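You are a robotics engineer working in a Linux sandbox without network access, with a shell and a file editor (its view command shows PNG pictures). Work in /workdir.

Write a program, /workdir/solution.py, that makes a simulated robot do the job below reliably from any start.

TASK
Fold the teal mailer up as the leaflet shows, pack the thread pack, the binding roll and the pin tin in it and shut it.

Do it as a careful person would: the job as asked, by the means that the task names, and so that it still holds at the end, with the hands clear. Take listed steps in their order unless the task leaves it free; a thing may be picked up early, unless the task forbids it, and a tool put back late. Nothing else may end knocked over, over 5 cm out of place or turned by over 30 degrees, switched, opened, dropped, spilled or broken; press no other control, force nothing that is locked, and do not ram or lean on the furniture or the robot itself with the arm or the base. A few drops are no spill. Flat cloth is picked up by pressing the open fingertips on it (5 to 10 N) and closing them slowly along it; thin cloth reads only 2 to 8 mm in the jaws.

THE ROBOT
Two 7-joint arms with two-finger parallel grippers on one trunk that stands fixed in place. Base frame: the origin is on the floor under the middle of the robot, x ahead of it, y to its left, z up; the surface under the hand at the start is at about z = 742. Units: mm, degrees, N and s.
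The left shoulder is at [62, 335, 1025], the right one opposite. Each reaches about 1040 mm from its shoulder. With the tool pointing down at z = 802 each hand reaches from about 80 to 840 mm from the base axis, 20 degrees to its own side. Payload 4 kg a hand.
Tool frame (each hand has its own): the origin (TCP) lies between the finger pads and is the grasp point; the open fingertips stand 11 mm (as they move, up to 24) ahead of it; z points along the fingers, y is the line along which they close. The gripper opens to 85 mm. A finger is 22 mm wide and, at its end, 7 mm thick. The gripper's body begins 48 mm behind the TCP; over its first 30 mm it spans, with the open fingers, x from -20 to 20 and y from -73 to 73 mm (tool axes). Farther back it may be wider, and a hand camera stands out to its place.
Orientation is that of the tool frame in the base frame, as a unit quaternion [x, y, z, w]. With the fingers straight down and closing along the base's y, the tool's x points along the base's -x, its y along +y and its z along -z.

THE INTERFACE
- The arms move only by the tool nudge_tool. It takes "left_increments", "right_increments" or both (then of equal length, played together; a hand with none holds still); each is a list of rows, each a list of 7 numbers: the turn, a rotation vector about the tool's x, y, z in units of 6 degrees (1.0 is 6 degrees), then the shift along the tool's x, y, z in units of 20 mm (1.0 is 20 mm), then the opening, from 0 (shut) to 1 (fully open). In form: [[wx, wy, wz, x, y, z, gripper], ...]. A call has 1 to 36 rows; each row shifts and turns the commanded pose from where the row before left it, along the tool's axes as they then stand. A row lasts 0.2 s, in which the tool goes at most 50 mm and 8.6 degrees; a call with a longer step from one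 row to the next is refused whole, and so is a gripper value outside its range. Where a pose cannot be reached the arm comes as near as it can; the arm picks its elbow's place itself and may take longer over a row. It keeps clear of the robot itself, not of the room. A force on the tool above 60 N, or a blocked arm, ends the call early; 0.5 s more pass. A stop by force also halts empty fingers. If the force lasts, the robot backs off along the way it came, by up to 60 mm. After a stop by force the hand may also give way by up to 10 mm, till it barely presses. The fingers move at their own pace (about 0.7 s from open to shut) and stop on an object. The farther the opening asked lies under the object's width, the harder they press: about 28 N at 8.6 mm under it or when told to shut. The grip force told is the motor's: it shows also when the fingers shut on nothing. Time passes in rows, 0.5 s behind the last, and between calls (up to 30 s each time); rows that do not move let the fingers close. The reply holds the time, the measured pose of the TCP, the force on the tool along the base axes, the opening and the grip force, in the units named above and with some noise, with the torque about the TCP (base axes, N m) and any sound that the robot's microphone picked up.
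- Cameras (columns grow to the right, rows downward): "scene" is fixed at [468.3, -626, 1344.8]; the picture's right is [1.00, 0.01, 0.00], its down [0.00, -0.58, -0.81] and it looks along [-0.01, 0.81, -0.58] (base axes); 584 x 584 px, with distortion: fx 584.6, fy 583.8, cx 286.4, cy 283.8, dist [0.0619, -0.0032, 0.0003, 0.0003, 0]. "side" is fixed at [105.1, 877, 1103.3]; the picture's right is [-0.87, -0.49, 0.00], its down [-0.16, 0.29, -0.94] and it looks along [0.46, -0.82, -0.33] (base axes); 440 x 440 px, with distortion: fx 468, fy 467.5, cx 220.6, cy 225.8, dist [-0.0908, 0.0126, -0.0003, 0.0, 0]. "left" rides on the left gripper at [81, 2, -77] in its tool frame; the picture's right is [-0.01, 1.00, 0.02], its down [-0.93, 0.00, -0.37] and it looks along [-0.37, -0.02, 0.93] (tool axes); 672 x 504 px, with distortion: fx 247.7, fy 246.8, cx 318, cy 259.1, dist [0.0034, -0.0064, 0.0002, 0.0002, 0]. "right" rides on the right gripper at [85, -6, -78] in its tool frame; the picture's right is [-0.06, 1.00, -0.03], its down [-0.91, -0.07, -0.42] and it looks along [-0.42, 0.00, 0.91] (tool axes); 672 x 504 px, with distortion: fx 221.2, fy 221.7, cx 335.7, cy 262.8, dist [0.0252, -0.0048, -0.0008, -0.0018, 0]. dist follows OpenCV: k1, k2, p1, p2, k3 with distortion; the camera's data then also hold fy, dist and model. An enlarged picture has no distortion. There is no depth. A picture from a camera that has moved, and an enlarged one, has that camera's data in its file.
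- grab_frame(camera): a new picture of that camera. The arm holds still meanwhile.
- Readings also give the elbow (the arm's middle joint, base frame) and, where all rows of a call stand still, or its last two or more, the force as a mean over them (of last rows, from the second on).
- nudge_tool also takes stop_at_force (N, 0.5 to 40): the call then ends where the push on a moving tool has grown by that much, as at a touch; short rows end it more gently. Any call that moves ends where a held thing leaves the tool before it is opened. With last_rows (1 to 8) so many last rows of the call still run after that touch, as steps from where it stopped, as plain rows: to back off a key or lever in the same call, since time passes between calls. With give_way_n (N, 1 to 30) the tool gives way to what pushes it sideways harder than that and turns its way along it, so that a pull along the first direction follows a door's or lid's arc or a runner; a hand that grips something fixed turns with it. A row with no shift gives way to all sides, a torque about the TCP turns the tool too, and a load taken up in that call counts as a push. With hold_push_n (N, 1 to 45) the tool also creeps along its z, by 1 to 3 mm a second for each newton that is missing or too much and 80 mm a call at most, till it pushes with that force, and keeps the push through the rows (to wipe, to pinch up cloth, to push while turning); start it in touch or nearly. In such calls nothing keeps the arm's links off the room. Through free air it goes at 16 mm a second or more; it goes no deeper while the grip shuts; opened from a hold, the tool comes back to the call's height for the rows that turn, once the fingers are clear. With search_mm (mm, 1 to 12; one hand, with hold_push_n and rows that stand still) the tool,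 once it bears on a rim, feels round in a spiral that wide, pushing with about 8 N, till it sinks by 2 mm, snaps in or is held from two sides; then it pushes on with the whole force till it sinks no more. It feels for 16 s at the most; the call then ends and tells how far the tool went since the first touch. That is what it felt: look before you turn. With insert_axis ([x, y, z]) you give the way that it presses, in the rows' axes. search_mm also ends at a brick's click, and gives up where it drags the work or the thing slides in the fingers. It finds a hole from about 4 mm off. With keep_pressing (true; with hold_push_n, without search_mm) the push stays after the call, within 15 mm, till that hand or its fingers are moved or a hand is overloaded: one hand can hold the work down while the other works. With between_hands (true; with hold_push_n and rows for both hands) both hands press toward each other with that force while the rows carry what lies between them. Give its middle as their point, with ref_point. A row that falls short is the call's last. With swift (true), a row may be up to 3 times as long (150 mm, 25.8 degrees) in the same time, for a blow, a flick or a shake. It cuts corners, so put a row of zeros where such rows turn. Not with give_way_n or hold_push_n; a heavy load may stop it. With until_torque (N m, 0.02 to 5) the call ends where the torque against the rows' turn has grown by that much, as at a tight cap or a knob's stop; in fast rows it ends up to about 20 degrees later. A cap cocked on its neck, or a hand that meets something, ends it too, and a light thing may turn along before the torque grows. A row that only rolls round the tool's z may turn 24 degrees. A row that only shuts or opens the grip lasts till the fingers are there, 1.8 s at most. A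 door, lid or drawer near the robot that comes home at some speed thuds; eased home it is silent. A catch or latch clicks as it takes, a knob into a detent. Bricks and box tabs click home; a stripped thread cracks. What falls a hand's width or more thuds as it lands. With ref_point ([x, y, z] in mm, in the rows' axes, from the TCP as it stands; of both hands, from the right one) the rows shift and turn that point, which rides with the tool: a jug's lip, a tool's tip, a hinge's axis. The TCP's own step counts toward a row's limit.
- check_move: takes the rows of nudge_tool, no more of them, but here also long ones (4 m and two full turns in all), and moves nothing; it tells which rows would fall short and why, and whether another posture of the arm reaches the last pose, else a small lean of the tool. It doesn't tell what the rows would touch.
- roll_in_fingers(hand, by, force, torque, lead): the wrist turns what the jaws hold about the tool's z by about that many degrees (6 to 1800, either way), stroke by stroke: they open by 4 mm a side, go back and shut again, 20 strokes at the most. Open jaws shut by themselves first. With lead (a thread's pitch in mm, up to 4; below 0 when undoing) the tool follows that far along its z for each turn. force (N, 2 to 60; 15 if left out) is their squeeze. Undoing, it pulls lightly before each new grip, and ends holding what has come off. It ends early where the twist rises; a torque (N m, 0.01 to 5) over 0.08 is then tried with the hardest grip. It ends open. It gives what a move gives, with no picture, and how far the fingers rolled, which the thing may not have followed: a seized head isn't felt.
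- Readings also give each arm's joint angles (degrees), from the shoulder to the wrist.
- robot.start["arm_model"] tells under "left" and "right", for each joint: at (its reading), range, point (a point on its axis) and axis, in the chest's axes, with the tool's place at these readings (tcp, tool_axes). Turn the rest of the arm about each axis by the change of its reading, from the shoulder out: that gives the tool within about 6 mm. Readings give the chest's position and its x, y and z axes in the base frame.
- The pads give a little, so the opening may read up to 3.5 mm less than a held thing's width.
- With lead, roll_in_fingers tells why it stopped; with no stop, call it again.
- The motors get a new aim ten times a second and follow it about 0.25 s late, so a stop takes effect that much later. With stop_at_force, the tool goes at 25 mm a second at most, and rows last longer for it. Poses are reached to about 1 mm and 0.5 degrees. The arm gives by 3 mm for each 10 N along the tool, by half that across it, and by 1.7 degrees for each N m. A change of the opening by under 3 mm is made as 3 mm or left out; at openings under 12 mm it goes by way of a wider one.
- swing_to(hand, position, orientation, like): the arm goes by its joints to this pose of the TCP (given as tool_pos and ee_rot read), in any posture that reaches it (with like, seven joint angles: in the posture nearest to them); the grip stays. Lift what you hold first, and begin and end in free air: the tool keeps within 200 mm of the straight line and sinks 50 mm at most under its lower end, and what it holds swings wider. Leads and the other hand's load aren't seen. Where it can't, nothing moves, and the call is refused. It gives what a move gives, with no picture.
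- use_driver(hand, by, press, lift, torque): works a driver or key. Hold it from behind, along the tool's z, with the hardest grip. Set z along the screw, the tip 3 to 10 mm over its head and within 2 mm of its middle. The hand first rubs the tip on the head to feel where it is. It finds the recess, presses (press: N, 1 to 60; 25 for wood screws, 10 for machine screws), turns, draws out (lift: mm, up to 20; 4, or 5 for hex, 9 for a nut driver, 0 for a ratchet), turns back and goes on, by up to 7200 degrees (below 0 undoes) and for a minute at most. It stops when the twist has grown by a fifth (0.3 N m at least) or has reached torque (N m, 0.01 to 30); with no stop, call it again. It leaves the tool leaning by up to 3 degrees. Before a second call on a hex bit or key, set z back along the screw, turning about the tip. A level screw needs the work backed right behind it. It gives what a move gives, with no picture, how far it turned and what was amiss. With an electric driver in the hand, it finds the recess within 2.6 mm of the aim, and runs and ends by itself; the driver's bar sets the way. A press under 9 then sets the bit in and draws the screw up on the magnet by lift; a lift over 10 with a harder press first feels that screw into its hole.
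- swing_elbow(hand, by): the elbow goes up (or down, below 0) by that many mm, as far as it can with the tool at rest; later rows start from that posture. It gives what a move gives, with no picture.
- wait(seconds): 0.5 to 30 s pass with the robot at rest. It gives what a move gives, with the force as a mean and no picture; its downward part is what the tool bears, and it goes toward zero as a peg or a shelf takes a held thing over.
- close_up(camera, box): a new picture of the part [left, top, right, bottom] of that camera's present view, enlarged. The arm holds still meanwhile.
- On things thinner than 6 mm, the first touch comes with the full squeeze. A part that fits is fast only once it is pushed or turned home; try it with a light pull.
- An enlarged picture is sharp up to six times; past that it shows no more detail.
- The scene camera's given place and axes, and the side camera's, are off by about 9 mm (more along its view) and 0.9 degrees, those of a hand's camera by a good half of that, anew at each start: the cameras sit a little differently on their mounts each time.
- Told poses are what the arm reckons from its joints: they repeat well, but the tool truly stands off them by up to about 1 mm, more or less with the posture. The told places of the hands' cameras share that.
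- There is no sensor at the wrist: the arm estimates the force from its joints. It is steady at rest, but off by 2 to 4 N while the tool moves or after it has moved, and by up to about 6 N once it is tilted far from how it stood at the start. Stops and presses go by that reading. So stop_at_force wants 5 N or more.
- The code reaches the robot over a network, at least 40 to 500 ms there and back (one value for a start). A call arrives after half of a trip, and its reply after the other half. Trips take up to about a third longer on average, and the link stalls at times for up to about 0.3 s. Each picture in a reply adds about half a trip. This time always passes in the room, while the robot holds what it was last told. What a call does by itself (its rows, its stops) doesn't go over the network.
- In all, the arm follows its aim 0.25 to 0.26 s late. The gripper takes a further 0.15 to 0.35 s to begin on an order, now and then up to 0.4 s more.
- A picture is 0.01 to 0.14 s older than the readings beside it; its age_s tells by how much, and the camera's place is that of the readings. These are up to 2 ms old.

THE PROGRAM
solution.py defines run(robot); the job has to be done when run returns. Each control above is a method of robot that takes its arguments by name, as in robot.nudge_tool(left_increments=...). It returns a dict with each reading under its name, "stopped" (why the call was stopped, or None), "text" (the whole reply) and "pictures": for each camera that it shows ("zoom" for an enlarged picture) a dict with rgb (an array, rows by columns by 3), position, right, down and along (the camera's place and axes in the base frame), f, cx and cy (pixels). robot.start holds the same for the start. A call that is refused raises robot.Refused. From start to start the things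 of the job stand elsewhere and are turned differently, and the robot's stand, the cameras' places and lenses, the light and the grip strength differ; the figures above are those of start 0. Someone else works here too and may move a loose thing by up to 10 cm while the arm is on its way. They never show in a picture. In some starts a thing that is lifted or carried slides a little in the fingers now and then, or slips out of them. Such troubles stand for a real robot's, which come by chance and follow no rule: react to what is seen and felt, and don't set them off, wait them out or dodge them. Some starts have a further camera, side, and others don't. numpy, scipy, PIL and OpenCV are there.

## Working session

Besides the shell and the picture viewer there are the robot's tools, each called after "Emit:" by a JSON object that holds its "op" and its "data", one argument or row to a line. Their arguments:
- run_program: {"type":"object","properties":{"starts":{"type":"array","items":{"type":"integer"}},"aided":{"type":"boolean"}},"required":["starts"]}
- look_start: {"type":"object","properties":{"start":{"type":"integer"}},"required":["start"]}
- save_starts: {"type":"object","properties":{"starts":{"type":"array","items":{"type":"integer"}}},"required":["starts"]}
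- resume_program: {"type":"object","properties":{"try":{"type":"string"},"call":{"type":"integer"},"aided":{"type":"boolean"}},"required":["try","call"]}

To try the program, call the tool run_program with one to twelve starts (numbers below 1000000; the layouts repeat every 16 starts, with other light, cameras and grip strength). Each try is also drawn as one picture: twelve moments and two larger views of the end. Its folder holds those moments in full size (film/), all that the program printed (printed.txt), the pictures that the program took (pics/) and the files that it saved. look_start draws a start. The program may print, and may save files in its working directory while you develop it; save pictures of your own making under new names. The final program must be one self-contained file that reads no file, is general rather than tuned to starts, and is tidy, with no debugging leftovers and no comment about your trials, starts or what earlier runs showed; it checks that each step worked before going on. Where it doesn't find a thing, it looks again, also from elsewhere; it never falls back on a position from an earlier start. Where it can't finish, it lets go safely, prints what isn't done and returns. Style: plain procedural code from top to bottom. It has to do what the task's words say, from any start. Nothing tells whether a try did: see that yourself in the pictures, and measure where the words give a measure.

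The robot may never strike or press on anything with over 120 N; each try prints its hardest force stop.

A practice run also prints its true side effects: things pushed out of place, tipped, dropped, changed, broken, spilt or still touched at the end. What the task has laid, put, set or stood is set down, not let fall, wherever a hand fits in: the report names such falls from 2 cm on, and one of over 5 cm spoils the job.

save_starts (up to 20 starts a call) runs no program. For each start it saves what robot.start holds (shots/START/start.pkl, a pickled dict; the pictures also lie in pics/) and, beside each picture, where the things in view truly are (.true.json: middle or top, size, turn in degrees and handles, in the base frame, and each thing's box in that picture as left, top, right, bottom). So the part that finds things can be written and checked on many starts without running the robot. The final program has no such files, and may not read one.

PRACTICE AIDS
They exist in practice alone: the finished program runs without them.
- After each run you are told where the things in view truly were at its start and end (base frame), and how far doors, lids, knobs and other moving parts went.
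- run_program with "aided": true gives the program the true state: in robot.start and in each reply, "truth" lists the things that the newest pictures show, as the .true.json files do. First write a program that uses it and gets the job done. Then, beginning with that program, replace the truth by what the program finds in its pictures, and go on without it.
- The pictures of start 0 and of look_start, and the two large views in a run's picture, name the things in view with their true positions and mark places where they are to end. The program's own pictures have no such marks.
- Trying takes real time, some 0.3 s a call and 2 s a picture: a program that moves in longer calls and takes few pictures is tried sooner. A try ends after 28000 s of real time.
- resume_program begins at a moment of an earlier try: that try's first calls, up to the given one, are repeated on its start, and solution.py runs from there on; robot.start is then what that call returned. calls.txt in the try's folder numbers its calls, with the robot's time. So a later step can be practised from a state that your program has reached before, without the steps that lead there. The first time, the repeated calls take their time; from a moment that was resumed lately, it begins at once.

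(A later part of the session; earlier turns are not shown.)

```bash
cd /workdir && ls && wc -l src/*.py && cat src/a_head.py
```

```text
__pycache__
cam.py
dev_truth.py
drun
dry.py
e1.py
kin.py
last
lg
lib.py
loc
loc2
mk
pics
runs
shots
sim.py
solution.py
src
st.py
st_old.py
start0
states
tr.py
x1.py
  262 src/a_head.py
   53 src/b0_model.py
  306 src/c_fold.py
  123 src/d_pack.py
  116 src/e_lid.py
   80 src/f_main.py
  940 total
"""Fold the teal mailer, pack the binding roll, the pin tin and the thread pack in it, and shut it.

Lengths are in mm, angles in degrees. Places on the mailer are given in its own frame:
the origin is on the table under the middle of its floor, u runs toward the lid,
v to the left and z up. A waypoint is (TCP, rotation, opening) in the base frame.
"""
from contextlib import suppress
from functools import partial
from types import SimpleNamespace

import cv2
import numpy as np
from scipy.optimize import least_squares
from scipy.spatial.transform import Rotation

U, V, Z = np.eye(3)
HANDS = ('left', 'right')
SIDE = {'left': 1, 'right': -1}
OTHER = {'left': 'right', 'right': 'left'}
SHOULDER = {'left': np.array([62, 335, 1025.0]), 'right': np.array([62, -335, 1025.0])}
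POSTURE = {'left': [-82, 55, -78, 83, 2, 90, 98], 'right': [-51, 41, -83, 112, -14, 39, 77]}
ELBOW_HEIGHT = {'left': 1160, 'right': 1240}
HALF = 1.35  # half the thickness of the board
TRIES = 4

job = SimpleNamespace()  # the robot, its last readings and the poses it was last told
box = SimpleNamespace()  # the mailer as last seen: origin, yaw and the angle of each crease


class Trouble(Exception):
    """A step cannot go on as planned."""


def vec(*values):
    return np.array(values, float)


def cos(degrees):
    return np.cos(np.radians(degrees))


def sin(degrees):
    return np.sin(np.radians(degrees))


def unit(vectors):
    return vectors / (np.linalg.norm(vectors, axis=-1, keepdims=True) + 1e-12)


def about(axis, degrees):
    return Rotation.from_rotvec(axis * np.radians(degrees))


def bearing(direction):
    return np.degrees(np.arctan2(direction[1], direction[0]))


def to_base(points):
    return box.origin + about(Z, box.yaw).apply(points)


def to_box(points):
    return about(Z, -box.yaw).apply(points - box.origin)


# ---------------------------------------------------------------- moving the hands

def note(reply):
    """Keep the readings of a reply and count the clicks that it heard."""
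    job.readings.update(reply)
    job.clicks += sum(line.count('click') for line in reply['text'].splitlines() if 'heard' in line)
    return reply


def measured(hand):
    return (vec(*job.readings[hand + '_tool_pos']), Rotation.from_quat(job.readings[hand + '_ee_rot']),
            job.told[hand][2])


def push_on(hand):
    """The upward force on a hand."""
    return job.readings[hand + '_contact_force'][2]


def tips_ahead(width):
    """How far the fingertips stand ahead of the TCP at this opening."""
    return np.sqrt(57.5 ** 2 - (width / 2 - 5.5) ** 2) - 33


def pointing(along, camera_side):
    z = unit(along)
    x = unit(camera_side - z * (z @ camera_side))
    return Rotation.from_matrix(np.c_[x, np.cross(z, x), z])


def attitude(hand, back, out, spin):
    """A hand that leans toward the lid by `back` and to its own side by `out`.

    Its camera faces the lid at spin 0, the other hand at spin 90 and the front at spin 180.
    """
    up = unit(vec(np.tan(np.radians(back)), SIDE[hand] * np.tan(np.radians(out)), 1))
    lean = about(unit(np.cross(Z, up)), np.degrees(np.arccos(min(1, up[2]))))
    return lean * about(Z, -SIDE[hand] * spin) * about(U, 180)


def tips_at(point, turn, width=0, pad=None):
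    """The waypoint with the fingertips' middle at a point of the mailer's frame.

    With `pad`, the tip of the pad that lies in that direction is put there instead.
    """
    offset = vec(0, 0 if pad is None else np.sign(turn.apply(V) @ pad) * width / 2, tips_ahead(width))
    return to_base(vec(*point) - turn.apply(offset)), about(Z, box.yaw) * turn, width


def finger_extent(turn, direction):
    """How far the shut fingertips reach from their middle in a direction."""
    return np.abs(turn.inv().apply(direction)) @ vec(11, 7, 0)


def shifted(waypoint, by=(0, 0, 0), width=None):
    tcp, turn, old_width = waypoint
    return tcp + about(Z, box.yaw).apply(vec(*by)), turn, old_width if width is None else width


def swung(waypoint, pivot, axis, degrees):
    """A waypoint turned about a line of the mailer's frame."""
    turn, centre = about(about(Z, box.yaw).apply(axis), degrees), to_base(vec(*pivot))
    return centre + turn.apply(waypoint[0] - centre), turn * waypoint[1], waypoint[2]


def strain(hand, waypoints):
    """By how much the wrist would come too near to the shoulder, too far from it or too far across."""
    wrists = np.array([tcp - turn.apply(310 * Z) for tcp, turn, _ in waypoints])
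    spans = np.linalg.norm(wrists - SHOULDER[hand], axis=1)
    return max(0, 275 - spans.min(), spans.max() - 710, np.max(-SIDE[hand] * wrists[:, 1]) - 175)


def easiest(hand, options, path_of):
    """The first of the options whose path strains the arm least."""
    return min(options, key=lambda option: strain(hand, path_of(option)))


def lean_to_reach(hand, point):
    return easiest(hand, range(0, 31, 3), lambda out: [tips_at(point, attitude(hand, 0, out, 0))])


def row_between(a, b):
    turn = np.degrees((a[1].inv() * b[1]).as_rotvec()) / 6
    shift = a[1].inv().apply(b[0] - a[0]) / 20
    return [float(x) for x in (*turn, *shift, np.clip(b[2] / 85, 0, 1))]


def between(a, b, share):
    turn = Rotation.from_rotvec((a[1].inv() * b[1]).as_rotvec() * share)
    return a[0] + (b[0] - a[0]) * share, a[1] * turn, a[2] + (b[2] - a[2]) * share


def apart(a, b):
    return np.linalg.norm(a[0] - b[0]), np.degrees((a[1].inv() * b[1]).magnitude())


def move(step=35, **paths):
    """Take one hand or both through their waypoints, by at most `step` mm a row."""
    hands = list(paths)
    rows = [[job.told[hand] for hand in hands]]
    for goals in zip(*paths.values()):
        starts = rows[-1]
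        count = int(np.ceil(max(1, np.max([apart(a, b) for a, b in zip(starts, goals)] / vec(step, 8)))))
        rows += [[between(a, b, (k + 1) / count) for a, b in zip(starts, goals)] for k in range(count)]
    rows = rows[1:]
    hitches = 0
    while rows:
        part = [[job.told[hand] for hand in hands]] + rows[:36]
        reply = note(job.robot.nudge_tool(**{
            hand + '_increments': [row_between(a[i], b[i]) for a, b in zip(part, part[1:])]
            for i, hand in enumerate(hands)}))
        job.told.update(zip(hands, part[-1]))
        rows = rows[36:]
        if reply['stopped'] or 'out of reach' in reply['text']:
            job.told.update({hand: measured(hand) for hand in hands})
            gaps = [max(sum(apart(job.told[hand], pose)) for hand, pose in zip(hands, row)) for row in part]
            hitches += 1
            # Card that springs out from between the pads ends a call, but does no harm.
            harmless = 'left the tool' in reply['text'] or (not reply['stopped'] and gaps[-1] < 4)
            if not harmless or hitches > 5:
                raise Trouble(reply['stopped'] or 'a hand could not reach')
            rows = part[int(np.argmin(gaps)):] + rows if reply['stopped'] else rows


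def travel(**paths):
    """Move through free air, and make sure that the hands stand where they were sent."""
    for _ in range(3):
        move(**paths)
        paths = {hand: path[-1:] for hand, path in paths.items()
                 if (apart(measured(hand), path[-1]) > vec(2, 1)).any()}
        if not paths:
            return
        job.told.update({hand: measured(hand) for hand in paths})


def set_jaws(hand, width):
    move(**{hand: [shifted(job.told[hand], width=width)] * 3})


def feel_toward(hand, waypoint, force):
    """Go slowly to a waypoint, or till the hand meets something; tells how far short it stopped."""
    count = int(np.clip(apart(job.told[hand], waypoint)[0] / 5, 1, 36))
    poses = [between(job.told[hand], waypoint, k / count) for k in range(count + 1)]
    rows = [row_between(a, b) for a, b in zip(poses, poses[1:])]
    reply = note(job.robot.nudge_tool(stop_at_force=force, **{hand + '_increments': rows}))
    job.told[hand] = measured(hand) if reply['stopped'] else waypoint
    return apart(job.told[hand], waypoint)[0]


def lookout(hand, away=230, height=170, out=52, spin=90):
    """A waypoint, clear of the mailer, from which a hand's camera sees all of it."""
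    place = vec(max(box.origin[0] - 20, 400), box.origin[1] + SIDE[hand] * away, box.origin[2] + height)
    return place, attitude(hand, 0, out, spin), 85


def set_elbow(hand, height):
    by = height - job.readings[hand + '_elbow'][2]
    if abs(by) > 15:
        with suppress(job.robot.Refused):
            note(job.robot.swing_elbow(hand=hand, by=float(by)))


def clear_hands():
    """Bring both hands to their lookouts, with the elbows out, which leaves the wrists room to turn."""
    travel(**{hand: [lookout(hand)] for hand in HANDS})
    for hand in HANDS:
        set_elbow(hand, ELBOW_HEIGHT[hand])


def take_posture():
    """Swing both arms, high over the table, into a posture with the elbows out and the wrists unwound."""
    waiting = list(HANDS)
    for away in (260, 300, 360):
        for hand in tuple(waiting):
            tcp, turn, _ = lookout(hand, away, 310)
            with suppress(job.robot.Refused):
                reply = note(job.robot.swing_to(hand=hand, position=tcp.tolist(),
                                                orientation=turn.as_quat().tolist(), like=POSTURE[hand]))
                job.told[hand] = measured(hand)
                if not reply['stopped']:
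                    waiting.remove(hand)
    clear_hands()


def let_go():
    """Set down what is carried, open the hands and draw them back and up."""
    if job.carrying:
        feel_toward('right', shifted(job.told['right'], -110 * Z), 6)
        job.carrying = False
    for hand in sorted(HANDS, key=push_on):  # a hand that pins the board down goes last
        job.told[hand] = tcp, turn, width = measured(hand)
        back = tcp - turn.apply(70 * Z), turn, min(85, width + 20)
        for path in ([(tcp, *back[1:])] * 3, [back], [shifted(back, max(0, 250 - to_box(back[0])[2]) * Z)]):
            with suppress(Trouble):
                move(**{hand: path})
```

```bash
cd /workdir && cat src/b0_model.py src/c_fold.py
```

```text
# ---------------------------------------------------------------- what the things look like

def arc(u, v, radius, start, end, count=5):
    return [(u + radius * cos(a), v + radius * sin(a)) for a in np.linspace(start, end, count)]


def mirrored(half):
    return half + [(u, -v) for u, v in half[::-1]]


def blank_panels():
    """The blank's panels: the panel each hangs on, a point and the axis of its crease, and its flat outline."""
    panels = {
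        'floor': (None, (0, 0), Z, mirrored([(-59, 98), (59, 98)])),
        'front': ('floor', (-59, 0), V, mirrored(arc(-118.5, 0, 11, 15, 90, 3) + [(-118.5, 95), (-59, 95)])),
        'back': ('floor', (59, 0), -V, mirrored([(59, 95), (118, 95)])),
        'lid': ('back', (118, 0), -V, mirrored([(118, 87), (232.5, 87)])),
        'tuck': ('lid', (232.5, 0), -V, mirrored([(232.5, 83)] + arc(263.5, 61, 22, 90, 0))),
    }
    ear = [(61.5, 94.6), (61.5, 147), (65, 150), (100, 150), (114, 125), (115.5, 94.6)]
    wing = [(120.5, 87), (122, 95), (128, 106), (140, 119), (160, 133), (185, 140), (208, 138), (225.5, 87)]
    for hand, side in SIDE.items():
        for name, parent, outline in (
                ('front ear', 'front', [(-u, v) for u, v in ear[::-1]]),
                ('back ear', 'back', ear),
                ('outer', 'floor', [(-59, 98), (-60.3, 106), (-60.3, 157), (60.3, 157), (60.3, 106), (59, 98)]),
                ('top', hand + ' outer', [(-56, 157), (-56, 163.8), (56, 163.8), (56, 157)]),
                ('inner', hand + ' top', [(-56, 163.8), (-53.5, 221), (53.5, 221), (56, 163.8)]),
                ('wing', 'lid', wing)):
            panels[f'{hand} {name}'] = (parent, (0, side * outline[0][1]), side * U,
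                                        [(u, side * v) for u, v in outline[::side]])
    return panels


PANELS = blank_panels()
CREASES = list(PANELS)[1:]

# Per thing: its usual size, the side of the box that it goes to, and how far the hand that holds it leans.
THINGS = {
    'thread pack': SimpleNamespace(size=vec(85, 42, 28), side=1, lean=6),
    'pin tin': SimpleNamespace(size=vec(62, 40, 20), side=-1, lean=6),
    'binding roll': SimpleNamespace(size=vec(50, 50, 30), side=0, lean=0),
}


def thing_corners(name, thing):
    if name == 'binding roll':
        rim = np.array(arc(0, 0, thing.size[1] / 2, 0, 345, 24))
    else:
        rim = np.array(mirrored([(-1, 1), (1, 1)])) * thing.size[:2] / 2
    return thing.middle + about(Z, thing.yaw).apply([(*point, up * thing.size[2] / 2) for point in rim for up in (1, -1)])


# ---------------------------------------------------------------- holding the mailer

def press_down(hand, spot, turn, depth, height):
    """Pin the board to the table with both open fingertips, coming from `height` above it."""
    touch = tips_at((*spot, 2 * HALF + finger_extent(turn, Z)), turn, 85)
    along = turn.apply(Z)
    inward = -Z - 0.45 * along[2] * along * vec(1, 1, 0)  # the arm gives most along the tool
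    travel(**{hand: [shifted(touch, height * Z), shifted(touch, 10 * Z)]})
    free = push_on(hand)
    move(step=5, **{hand: [touch, shifted(touch, depth * inward)]})
    if push_on(hand) - free < 10:
        raise Trouble('the board is not pinned down')


def lift_off(hand, height):
    move(**{hand: [shifted(job.told[hand], about(Z, -box.yaw).apply(measured(hand)[0] - job.told[hand][0]) + up * Z)
                   for up in (0, 8, height)]})


def front_grip(hand, height=35, width=0, lean=0):
    """The waypoint with the front wall between the pads; the wall leans outward by `lean`."""
    return tips_at((-59 - height * sin(lean), SIDE[hand] * 45, HALF + height * cos(lean)),
                   attitude(hand, -lean, lean_to_reach(hand, (-110, SIDE[hand] * 45, 105)), 90), width)


def grip_front_wall(hand, lean=0):
    travel(**{hand: [front_grip(hand, 105, 60, lean)]})
    move(**{hand: [front_grip(hand, 35, 60, lean)] + [front_grip(hand, lean=lean)] * 3})
    if not 1 < job.readings[hand + '_width'] < 7:
        raise Trouble('the front wall is not in the jaws')


def release_front_wall(hand, lean=0):
    set_jaws(hand, 50)
    move(**{hand: [front_grip(hand, 90, 50, lean)]})


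# ---------------------------------------------------------------- front and back wall

def on_wall(angle, inset=14):
    """Where, out from its crease and up, a fingertip bears on a wall that stands at `angle`."""
    if angle < 90:
        return 59.5 * cos(angle) + HALF * sin(angle), HALF + 59.5 * sin(angle) - inset
    return (59.5 - inset) * cos(angle) + HALF * sin(angle), HALF + (59.5 - inset) * sin(angle) - HALF * cos(angle)


def front_pad(out, up, width):
    lean = lean_to_reach('right', (-160, -35, 80))
    return tips_at((-59 - out, -35, up + 11 * sin(lean)), attitude('right', -6, lean, 90), width, pad=-U)


def leaning_away(lean):
    """The left hand leaning toward the lid, swung so that its arm passes by the right wrist."""
    slew = max(0, bearing(box.origin - SHOULDER['left']) + 28 - box.yaw)
    return about(Z, slew) * attitude('left', lean, 0, 0)


def start_front_wall(attempt):
    """Push a pad against the edge of the flat front wall and lift it by that edge."""
    press_down('left', (14, -20), leaning_away(32), 16, 120)
    locate()
    down, push = 6 + attempt, 14 + attempt
    path = [(67.5, 4), (66.5, -down), (60.5, -down), (59.5 - push / 2, -down)] + [(59.5 - push, -down)] * 2
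    path += [(59.5 * cos(a) - np.interp(a, [20, 60], [push, 6]), 59.5 * sin(a) - np.interp(a, [0, 45], [0, 4]))
             for a in (0, 4, 8, 12, 16, 22, 30, 38, 46, 54, 62)]
    path += [(36, 47), (52, 32), (68, 20), (72, 70)]
    travel(right=[front_pad(67.5, 80, 51), front_pad(67.5, 15, 51)])
    move(right=[front_pad(out, up, 51) for out, up in path])
    lift_off('left', 90)


def fold_front_wall(attempt):
    """Fold the front wall far over, so that it springs back to nearly upright."""
    press_down('left', (120, -10), leaning_away(25), 14, 120)
    locate()
    first = np.clip(box.fold['front'] - 6, 22, 60)
    angles = np.r_[np.arange(first, 155, 10), 165 + 2 * attempt]
    path = [front_pad(*on_wall(a, np.interp(a, [15, 60, 90], [13, 11, 14])), 34) for a in angles]
    travel(right=[shifted(path[0], (-10, 0, 70)), shifted(path[0], (-10, 0, 2))])
    move(right=path)
    move(right=[front_pad(*on_wall(a), 34) for a in np.linspace(160, 60, 8)] + [front_pad(32, 90, 34)])
    lift_off('left', 90)


def under_wing(angle, slews, v=113, lift=0):
    """The left jaw round the left wing, with the lid at `angle`.

    `slews` swing the hand toward the lid's end: so far with the lid flat, and so far with it folded over.
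    """
    normal = vec(-sin(angle), 0, cos(angle))
    slew = np.interp(angle, [20, 120], slews)
    along = -vec(sin(58) * sin(slew), sin(58) * cos(slew), cos(58))
    point = vec(59 + 118 * cos(angle), v, 118 * sin(angle)) + (lift + np.interp(angle, [0, 30], [9, 0])) * normal
    return tips_at(point, pointing(along, np.cross(normal, along)), 51, pad=-normal)


def pin_right_flap():
    turns = [about(Z, slew) * attitude('right', 0, out, 90) for out in (35, 27) for slew in (0, 10, 20, 28)]
    turn = easiest('right', turns, lambda t: [tips_at((0, -190, z), t, 85) for z in (0, 60)])
    travel(right=[tips_at((-20, -190, 110), turn, 85)])
    press_down('right', (0, -190), turn, 15, 60)


def raise_back_wall(attempt):
    """Tip the blank by its front wall, slip a finger under the left wing and swing the lid up by it."""
    low = easiest('left', range(0, -41, -5), lambda s: [under_wing(0, (s, s), 165, 80)])
    slews = easiest('left', [(low, s) for s in range(0, 66, 5)], lambda s: [under_wing(a, s) for a in range(0, 136, 15)])
    first = box.fold['back'] if box.fold['back'] > 10 else 0
    outside = [under_wing(first, slews, 165, 80), under_wing(first, slews, 160, 40), under_wing(first, slews, 152)]
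    if first:
        travel(left=outside)
        move(left=[under_wing(first - 5, slews)])
    else:
        grip_front_wall('right', lean=8)
        locate('front')
        travel(left=outside)
        tipped = [swung(job.told['right'], (0, -160, 0), U, a) for a in (3, 5, 8.5 + attempt)]
        move(right=tipped)
        move(left=[under_wing(0, slews, 135), under_wing(0, slews)])
        move(right=tipped[::-1])
        release_front_wall('right', lean=8)
    turn = about(Z, -0.6 * max(0, box.yaw)) * attitude('right', -15, lean_to_reach('right', (-95, -20, 120)), 180)
    press_down('right', (-12, -20), turn, 12, 120)
    move(left=[under_wing(a, slews) for a in np.linspace(first + 10, 100, 10)])
    move(left=[under_wing(a, slews) for a in range(85, 24, -10)])
    lift_off('right', 100)
    pin_right_flap()
    move(left=[under_wing(a, slews) for a in range(35, 136, 10)])
    move(left=[under_wing(a, slews) for a in range(125, 50, -10)] + [under_wing(55, slews, 180)])
    lift_off('right', 100)


def behind(out, up, v=40):
    return tips_at((70 + out, v, up), attitude('left', 15, 15, 0))


def can_reach_behind():
    return at_work_place() or strain('left', [behind(110, 110, 215), behind(125, 50, 130)]) == 0


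def fold_back_wall(attempt):
    """Fold the back wall far over from behind, so that it springs back to nearly upright."""
    pin_right_flap()
    locate()
    approach = [behind(110, 110, 215), behind(125, 50, 130), behind(125, 46)]
    path = [behind(out, 46) for out in (70, 45, 25)]
    path += [behind(*on_wall(a, 13.5)) for a in np.linspace(80, 166 + 2 * attempt, 9)]
    travel(left=approach)
    move(left=path)
    move(left=(approach + path)[::-1])
    lift_off('right', 100)


def slide_mailer(attempt):
    """Slide the mailer by its front wall to the work place."""
    grip_front_wall('right', lean=8)
    locate('front')
    x, y, yaw = job.work_place
    goal = swung(job.told['right'], (0, 0, 0), Z, yaw - box.yaw)
    move(step=15, right=[shifted(goal, to_box(vec(x, y, box.origin[2])))])
    box.origin[:2], box.yaw = (x, y), yaw
    release_front_wall('right', lean=8)


def choose_work_place(yaw=11):
    """A place where both arms reach all round the mailer and its right flap keeps off the tray.

    It lies within the depth of the flat blank, and so clear of the table's edge and of the leaflet.
    """
    depths = to_base([(u, side * v, 0) for u, v in ((-115, 130), (-55, 220), (282, 72)) for side in (1, -1)])[:, 0]
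    flap_end = about(Z, yaw).apply([(u, -224, 0) for u in range(-60, 61, 30)])[:, :2]
    things = np.array([thing.middle[:2] for thing in job.things.values()])

    def cost(place):
        room = np.linalg.norm((place + flap_end)[:, None] - things, axis=2).min()
        outside = max(0, depths.min() + 65 - place[0], place[0] + 215 - depths.max())
        return np.linalg.norm(place - vec(430, 220)) + 5 * max(0, 125 - room) + 10 * outside

    return (*min((vec(x, y) for x in range(400, 461, 5) for y in range(200, 281, 5)), key=cost), yaw)


def at_work_place():
    return np.linalg.norm(box.origin[:2] - job.work_place[:2]) < 25 and abs(box.yaw - job.work_place[2]) < 6


# ---------------------------------------------------------------- ears and side walls

def on_ear(hand, end, angle):
    """The shut fingertips behind an ear that stands at `angle`; `end` is 1 at the back, -1 at the front."""
    side = SIDE[hand]
    turn = attitude(hand, -5 * end, 48, 180)
    along, normal = vec(-end * sin(angle), side * cos(angle), 0), vec(-end * cos(angle), -side * sin(angle), 0)
    return tips_at(vec(end * 59, side * 94.6, 17) + 44 * along - (HALF + finger_extent(turn, normal)) * normal, turn)


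def ear_is_in(name):
    return box.fold[name] > 84


def fold_ears(hand, attempt):
    """Fold the two ears of one side far in, while the other hand holds the front wall."""
    side = SIDE[hand]
    grip_front_wall(OTHER[hand])
    locate('front')
    for end, name in ((1, hand + ' back ear'), (-1, hand + ' front ear')):
        if ear_is_in(name):
            continue
        peak = (168 if end > 0 else 160) + 5 * attempt
        turn = attitude(hand, -5 * end, 48, 180)
        travel(**{hand: [tips_at((end * 120, side * 195, 100), turn), tips_at((end * 120, side * 165, 30), turn)]})
        move(**{hand: [on_ear(hand, end, a) for a in np.r_[-42, np.linspace(-15, peak, 14)]]})
        move(**{hand: [on_ear(hand, end, a) for a in np.linspace(peak, 70, 7)]
                + [tips_at((end * 5, side * 160, 60), turn), tips_at((0, side * 190, 100), turn)]})
    release_front_wall(OTHER[hand])


def inner_pad(hand, v, z, out, width=0):
    """The pad that is nearer to the mailer's middle at (v, z) on the hand's own side."""
    return tips_at((-3, SIDE[hand] * v, z), attitude(hand, 0, out, 180), width, pad=-SIDE[hand] * V)


def raise_side_flap(hand):
    """Bring the outer wall upright and the inner wall over the ears. The other hand holds the front wall."""
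    side, holder = SIDE[hand], OTHER[hand]
    angle = box.fold[hand + ' outer']
    if box.fold[hand + ' top'] + box.fold[hand + ' inner'] > 45:
        def astride(z, a):
            return swung(inner_pad(hand, 62, z, 0, 44), (0, side * 98, 0), U, side * (a - 90))
        travel(**{hand: [astride(130, max(angle, 40))]})
        move(**{hand: [astride(52, a) for a in np.linspace(max(angle, 40), 92, 6)]})
        return
    if angle < 25:
        travel(**{hand: [inner_pad(hand, 240, 90, 48), inner_pad(hand, 235, 31, 48)]})
        tipped = [swung(job.told[holder], (0, -side * 100, 0), U, side * a) for a in (0, 4, 8, 11.5)]
        move(**{holder: tipped})
        move(**{hand: [inner_pad(hand, 220, 31, 48), inner_pad(hand, 203, 31, 48)]})
        move(**{holder: tipped[::-1]})
    else:
        travel(**{hand: [inner_pad(hand, 240, 90, 48), inner_pad(hand, 230, 40, 48)]})
    path = [inner_pad(hand, 98 + (110 - a / 9) * cos(a) + 8 * sin(a), (110 - a / 9) * sin(a),
                      np.interp(a, [50, 90], [48, 12])) for a in range(20, 91, 10)]
    path += [inner_pad(hand, *pose) for pose in ((95, 97, 8, 10), (82, 89, 4, 25), (72, 78, 0, 44), (66, 68, 0, 44))]
    move(**{hand: path})


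def square_walls(hand):
    """Draw the front and back wall upright by pressing on the two ears of the hand's side."""
    def on_ears(z, width):
        return tips_at((1.5, SIDE[hand] * 96, z), attitude(hand, 0.5, 3, 90), width)

    release_front_wall(hand)
    travel(**{hand: [on_ears(88, 85)]})
    move(**{hand: [on_ears(68, 85), on_ears(56, 85)]})
    move(**{hand: [on_ears(55, 76), on_ears(53, 67), on_ears(51, 58), on_ears(49, 48), on_ears(49, 48)]})


def roll_inner_wall(hand):
    """Wipe the inner wall down with one finger, pinch it to the outer wall and drag its tabs into the slots."""
    free = push_on(hand)
    move(**{hand: [inner_pad(hand, 66, z, 0, 44) for z in (52, 45, 35)]})
    if push_on(hand) - free > 18:
        raise Trouble('the inner wall does not roll in')
    move(**{hand: [inner_pad(hand, 66, 25, 0, 38), inner_pad(hand, 67, 16, 0, 34)]})
    move(**{hand: [inner_pad(hand, 100 - width, z, out, width) for width, z, out in
                   ((30, 13, 0), (27, 12, 0), (24, 12, 1), (21, 12, 2), (18, 12, 4), (15, 12.5, 4), (15, 12.5, 4))]})
    move(**{hand: [inner_pad(hand, 89.5, 15, 0, 10.5)] * 2 + [inner_pad(hand, 94.5, 17, 0, 0)] * 3})
    move(step=3, **{hand: [inner_pad(hand, 94.5, 1, 0, 0)]})
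    lift_off(hand, 0)
    set_jaws(hand, 34)
    travel(**{hand: [tips_at((-3, SIDE[hand] * 94, 85), attitude(hand, 0, 0, 180), 34)]})


def press_home(hand, spot, turn, heights, force):
    """Press on a spot with the shut fingertips, deeper and deeper, till the push reaches `force`."""
    travel(**{hand: [tips_at((*spot, z), turn) for z in (85, 85, 85, 72)]})
    free = push_on(hand)
    for z in heights:
        move(step=5, **{hand: [tips_at((*spot, z), turn)]})
        if push_on(hand) - free > force:
            break
    lift_off(hand, 50)


def fold_side(hand, attempt):
    """Fold one side wall up, roll it over the ears and click its tabs home."""
    holder = OTHER[hand]
    clicks = job.clicks
    grip_front_wall(holder)
    locate('front')
    if not side_is_rolled(hand):
        raise_side_flap(hand)
        if not side_is_rolled(holder):
            square_walls(holder)
        roll_inner_wall(hand)
    press_home(hand, (-3, SIDE[hand] * 93), attitude(hand, 0, 0, 180), (57, 53, 50), 16 + 4 * attempt)
    job.latched[hand] = job.clicks > clicks or attempt > 1
    if job.told[holder][2] == 0:
        release_front_wall(holder)
    else:
        lift_off(holder, 50)


def side_is_rolled(hand):
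    return box.fold[hand + ' outer'] > 82 and box.fold[hand + ' top'] + box.fold[hand + ' inner'] > 160
```

```bash
cd /workdir && cat src/d_pack.py src/e_lid.py src/f_main.py
```

```text
# ---------------------------------------------------------------- packing

def over_table(x, y, height, spin=170):
    return vec(x, y, box.origin[2] + height), attitude('right', 0, 0, spin), 85


def beside_box(spin, width, height=95):
    """The waypoint by which the right hand passes the open lid."""
    return tips_at((-15, -245, height), attitude('right', 0, 0, spin), width)


def search_table(names):
    """Look over the table, from one place after another, till all these things are seen."""
    missing = set(names)
    for x, y in ((470, -170), (400, -300), (580, -150), (400, -40)):
        travel(right=[over_table(x, y, 250, 160)])
        view = take_view('right')
        missing -= {name for name in missing if find_thing(name, [view])}
        if not missing:
            return
    raise Trouble('not to be seen: ' + ', '.join(sorted(missing)))


def look_into_box():
    """Note which things lie in the box, and where."""
    views = []
    for v in (30, -30):
        travel(right=[tips_at((0, v, 115), attitude('right', -6, 0, 180), 85)])
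        views.append(take_view('right'))
    job.packed = {name for name in THINGS if find_thing(name, views, near=to_base(15 * Z), radius=95)}


def grasp(name, width, above=0):
    """The waypoint with a thing between the pads across its width, and the hand's spin there."""
    thing = job.things[name]
    away = bearing(thing.middle - SHOULDER['right'])
    facing = away + (100 if name == 'binding roll' else 15 + (thing.yaw - away - 15) % 180)
    point = to_box(thing.middle) + thing.size[2] / 2 * Z
    point[2] -= np.clip(point[2] - 14, 9, 14)
    upright = about(Z, facing - box.yaw) * attitude('right', THINGS[name].lean, 0, 0)
    turns = [about(about(Z, away - box.yaw).apply(V), -lean) * upright for lean in range(0, 25, 3)]
    turn = easiest('right', turns, lambda t: [tips_at(point + 60 * Z, t)])
    return tips_at(point + above * Z, turn, width), facing - box.yaw, point[2]


def holds_thing():
    return job.readings['right_finger_force'] > 5 and job.readings['right_width'] > 12


def pick_up(name, attempt):
    """Measure a thing from close by, look once more that it is still there, and take it."""
    for _ in range(TRIES):
        seen = job.things[name].middle
        hover = grasp(name, 85, 75)[0]
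        aside = hover[0] + hover[1].apply((-35, 0, -25)), hover[1] * about(Z, 0), 85
        views = []
        for waypoint in (aside, hover):
            travel(right=[waypoint])
            views.append(take_view('right'))
        if not find_thing(name, views, near=seen, radius=160):
            raise Trouble(f'the {name} is no longer where it was')
        width = job.things[name].size[1]
        opening = min(85, width + 11 + 3 * attempt)
        travel(right=[grasp(name, opening, 35)[0]])
        if still_there(name, take_view('right')):
            break
    if feel_toward('right', grasp(name, opening)[0], 9) > 5:
        raise Trouble(f'a finger met something beside the {name}')
    for squeeze in (5, 8.5, 12):
        move(right=[grasp(name, width - squeeze)[0]] * 3)
        if job.readings['right_finger_force'] > 12:
            job.carrying = True
            return
    raise Trouble(f'the {name} is not in the jaws')


def berth(name):
    """Where a thing goes: the pack along the left wall, the tin along the right wall, the roll between them."""
    side = THINGS[name].side
    if side:
        return vec(4, side * (74 - job.things[name].size[1] / 2))
    edges = [to_box(job.things[other].middle)[1] - THINGS[other].side * job.things[other].size[1] / 2
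             for other in THINGS if other != name]
    return vec(-8, np.mean(edges))


def is_packed(name):
    if name not in job.packed:
        return False
    thing = job.things[name]
    corners = to_box(thing_corners(name, thing))
    return (abs(to_box(thing.middle)[1] - berth(name)[1]) < job.leeway and corners[:, 2].max() < 56
            and corners[:, 0].min() > -45 - job.leeway)


def pack(name, attempt):
    """Carry a thing from where it lies to its place in the box and set it down."""
    job.leeway = 6 + 8 * attempt
    if name in job.packed:
        travel(right=[beside_box(180, 85)])
    else:
        search_table([name])
    pick_up(name, attempt)
    side, width = THINGS[name].side, job.told['right'][2]
    _, first_spin, height = grasp(name, width)
    spin = 180 if side else 90
    turn = attitude('right', -THINGS[name].lean, 10 * side, spin)  # tilted so that the knuckles clear the wall
    height += abs(side) * job.things[name].size[1] / 2 * sin(10) - 1.5
    way = [shifted(job.told['right'], 20 * Z), grasp(name, width, 70)[0]]
    if name not in job.packed:
        way += [beside_box((first_spin + spin) / 2, width), beside_box(spin, width)]
    travel(right=way + [tips_at((*berth(name), height + 75), turn, width)])
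    job.carrying = holds_thing()
    if job.carrying:
        feel_toward('right', tips_at((*berth(name), height), turn, width), 8)
        set_jaws('right', job.readings['right_width'] + 7)
        job.carrying = False
        tcp, turn, width = job.told['right']
        move(right=[(tcp - turn.apply(up * Z), turn, width) for up in (15, 80)])
    look_into_box()
    travel(right=[beside_box(180, 85, 130)])


# ---------------------------------------------------------------- wings, tuck flap and lid

def on_lid(lid, along, v, lift=0):
    """The point of the lid that lies `along` from its hinge and `lift` off its outer face."""
    hinge = vec(59 + 59 * cos(box.fold['back']), v, HALF + 59 * sin(box.fold['back']))
    return hinge + along * vec(-sin(lid), 0, cos(lid)) + lift * vec(cos(lid), 0, sin(lid))


def on_tuck(lid, tuck, depth, v, lift=0):
    """The point of the tuck flap that lies `depth` from its crease and `lift` off its outer face."""
    return on_lid(lid, 114.5, v) + about(-V, lid + tuck).apply((lift, 0, depth))


def tuck_grip(hand, lid, tuck, width=0, off=0):
    """The waypoint with a corner of the tuck flap between the pads, or drawn back from it by `off`."""
    rise, depth = (55, 22) if hand == 'left' else (14, 38)
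    along, outward = vec(-sin(lid + tuck), 0, cos(lid + tuck)), SIDE[hand] * V
    back = cos(rise) * outward + sin(rise) * along
    return tips_at(on_tuck(lid, tuck, depth, SIDE[hand] * 55) + off * back, pointing(-back, along), width)


def lid_angles():
    """How far the lid leans forward from upright, and how far the tuck flap is folded."""
    return box.fold['lid'] + box.fold['back'] - 90, box.fold['tuck']


def grip_tuck(hand):
    lid, tuck = lid_angles()
    travel(**{hand: [tuck_grip(hand, lid, tuck, 50, 110), tuck_grip(hand, lid, tuck, 50, 60)]})
    move(**{hand: [tuck_grip(hand, lid, tuck, 50)] + [tuck_grip(hand, lid, tuck)] * 3})
    if not 1 < job.readings[hand + '_width'] < 7:
        raise Trouble('the tuck flap is not in the jaws')


def release_tuck(hand):
    set_jaws(hand, 34)
    tcp, turn, width = job.told[hand]
    clear = tcp - turn.apply(55 * Z), turn, width
    move(**{hand: [clear, shifted(clear, (0, SIDE[hand] * 15, 20))]})


def wing_is_in(hand):
    return box.fold[hand + ' wing'] > 87


def fold_wing(hand, attempt):
    """Sweep a wing round with one finger and pinch it against the lid, while the other hand holds the tuck flap."""
    def jaw(out, forward, width=32, along=60):
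        lid = lid_angles()[0]
        return tips_at(on_lid(lid, along, SIDE[hand] * (94 + out), -forward),
                       about(-V, lid) * attitude(hand, 0, 50, 90), width, pad=-U)

    grip_tuck(OTHER[hand])
    locate('lid', 'tuck')
    job.pinch -= np.clip(0.6 * (90 - box.fold[hand + ' wing']), 1, 4) if box.fold[hand + ' wing'] > 70 else 0
    travel(**{hand: [jaw(85, -25, along=100), jaw(85, -25)]})
    move(**{hand: [jaw(*at) for at in ((36, -25), (36, -10), (35, 3), (28, 15), (16, 23), (0, 27), (-20, 27), (-32, 27))]})
    move(**{hand: [jaw(-36, 20, 24)] + [jaw(-36, job.pinch - HALF, job.pinch)] * 3})
    set_jaws(hand, 32)
    move(**{hand: [jaw(-30, 27), jaw(30, 27), jaw(70, 27, along=80)]})
    release_tuck(OTHER[hand])


def backing(z, off=0):
    """The open left fingers against the outside of the back wall."""
    return tips_at((67.5 + HALF + off, 15, z), about(U, -12) * attitude('left', 30, 0, 0), 85)


def way_behind():
    return [tips_at((130, 190, 150), attitude('left', 15, 25, 45), 85), backing(120, 50), backing(40, 12)]


def fold_tuck(attempt):
    """Roll the tuck flap over and bend the lid part of the way down. The flap keeps enough spring to hold the lid shut."""
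    travel(left=way_behind())
    move(left=[backing(40)])
    locate()
    set_elbow('right', ELBOW_HEIGHT['right'] + 90)  # it sinks as the flap is rolled
    grip_tuck('right')
    poses = [(0, tuck) for tuck in np.linspace(box.fold['tuck'], 98 + 3 * attempt, 11)]
    poses += [(5, 85), (15, 72), (25, 62), (35, 52), (45, 45), (55, 38), (45, 42), (35, 46), (25, 50)]
    move(right=[tuck_grip('right', *pose) for pose in poses])
    release_tuck('right')
    move(left=way_behind()[::-1])


def shut_lid(attempt):
    """Steer the tuck flap in behind the front wall with one finger while the other finger brings the lid down."""
    turn = attitude('right', -12, 0, 90)

    def steering(lid, tuck, width=60):
        return tips_at(on_tuck(lid, tuck, 31, -15, HALF), turn, width, pad=-U)

    def closing(lid, width):
        return tips_at(on_lid(lid, 56, -15, HALF), turn, width, pad=U)

    travel(left=way_behind())
    move(left=[backing(40)])
    locate()
    lid, tuck = lid_angles()
    path = [steering(lid, tuck, 42), steering(lid + 1, 70, 42), steering(lid + 3, 88, 48)]
    path += [steering(max(a, min(lid + 3, 46)), b + 3 * attempt) for a, b in
             ((33, 98), (40, 108), (46, 117), (52, 122), (57, 122), (62, 121), (67, 116))]
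    travel(right=[shifted(path[0], (0, -150, 40)), shifted(path[0], 25 * Z)])
    move(step=10, right=path + [steering(71, 107)])
    move(right=[closing(72, 66), closing(72, 72), closing(73, 78), closing(73, 78)])
    move(right=[closing(a, 78) for a in (78, 82, 86, 89)])
    lift_off('right', 110)
    move(left=way_behind()[::-1])


def press_lid(attempt):
    press_home('right', (-42, 0), attitude('right', 0, 0, 90), (61, 58, 55), 7)
    job.lid_pressed = True


# ---------------------------------------------------------------- the job

def survey():
    """Find the flat blank, trim the hands' cameras on it, and find the things to pack."""
    box.origin, box.yaw, box.fold = vec(430, 190, 742), 0, dict.fromkeys(CREASES, 0.0)
    take_posture()
    find_blank()
    views = []
    for pose in ((160, 150, 10, 0), (160, 150, 10, 85), (160, 150, 10, 165), (230, 130, 55, 90)):
        travel(**{hand: [lookout(hand, *pose)] for hand in HANDS})
        views += [take_view(hand) for hand in HANDS]
    calibrate(views)
    search_table(THINGS)
    job.work_place = choose_work_place()
    clear_hands()
    locate()


def steps():
    """The steps in the leaflet's order: name, action, the creases it moves, and the test that it is done."""
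    def stands(name, angle):
        return lambda: box.fold[name] > angle

    yield 'lift the front wall', start_front_wall, ['front'], stands('front', 17)
    yield 'fold the front wall', fold_front_wall, ['front'], stands('front', 67)
    yield 'lift the back wall', raise_back_wall, ['back'], stands('back', 48)
    yield 'bring the mailer within reach', slide_mailer, ['front'], can_reach_behind
    yield 'fold the back wall', fold_back_wall, ['back'], stands('back', 69)
    yield 'bring the mailer to the work place', slide_mailer, ['front'], at_work_place
    for hand in HANDS:
        ears = [hand + ' back ear', hand + ' front ear']
        yield f'fold the {hand} ears', partial(fold_ears, hand), ears, lambda: all(map(ear_is_in, ears))
    for hand in HANDS[::-1]:
        yield (f'fold the {hand} side', partial(fold_side, hand), ['front', 'back', hand + ' side'],
               lambda: side_is_rolled(hand) and job.latched[hand])
    for name in THINGS:
        yield f'pack the {name}', partial(pack, name), [], partial(is_packed, name)
    for hand in HANDS[::-1]:
        yield f'fold the {hand} wing', partial(fold_wing, hand), [hand + ' wing'], partial(wing_is_in, hand)
    yield 'fold the tuck flap', fold_tuck, ['lid', 'tuck'], stands('tuck', 40)
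    yield 'shut the lid', shut_lid, ['lid', 'tuck'], stands('lid', 78)
    yield 'press the lid home', press_lid, ['lid'], lambda: job.lid_pressed and box.fold['lid'] > 86


def carry_out(action, moved, is_done):
    for attempt in range(TRIES):
        if is_done():
            return
        try:
            action(attempt)
            clear_hands()
        except Trouble as trouble:
            print('Trying again:', trouble)
            let_go()
            take_posture()
        locate(*moved)
    if not is_done():
        raise Trouble(f'it did not hold after {TRIES} tries')


def run(robot):
    job.robot, job.readings, job.clicks = robot, dict(robot.start), 0
    job.told = {hand: (None, None, 85) for hand in HANDS}
    job.told = {hand: measured(hand) for hand in HANDS}
    job.trim = {hand: np.zeros(6) for hand in HANDS}
    job.latched = dict.fromkeys(HANDS, False)
    job.things, job.packed, job.carrying = {}, set(), False
    job.pinch, job.lid_pressed = 15.5, False
    to_do = [name for name, *_ in steps()]
    try:
        survey()
        for name, *step in steps():
            carry_out(*step)
            to_do.remove(name)
    except (Trouble, robot.Refused) as trouble:
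        with suppress(robot.Refused):
            let_go()
        print(f'Stopped: {trouble}. Not done: {", ".join(to_do)}.')
    else:
        print('The mailer is folded, packed and shut.')
```

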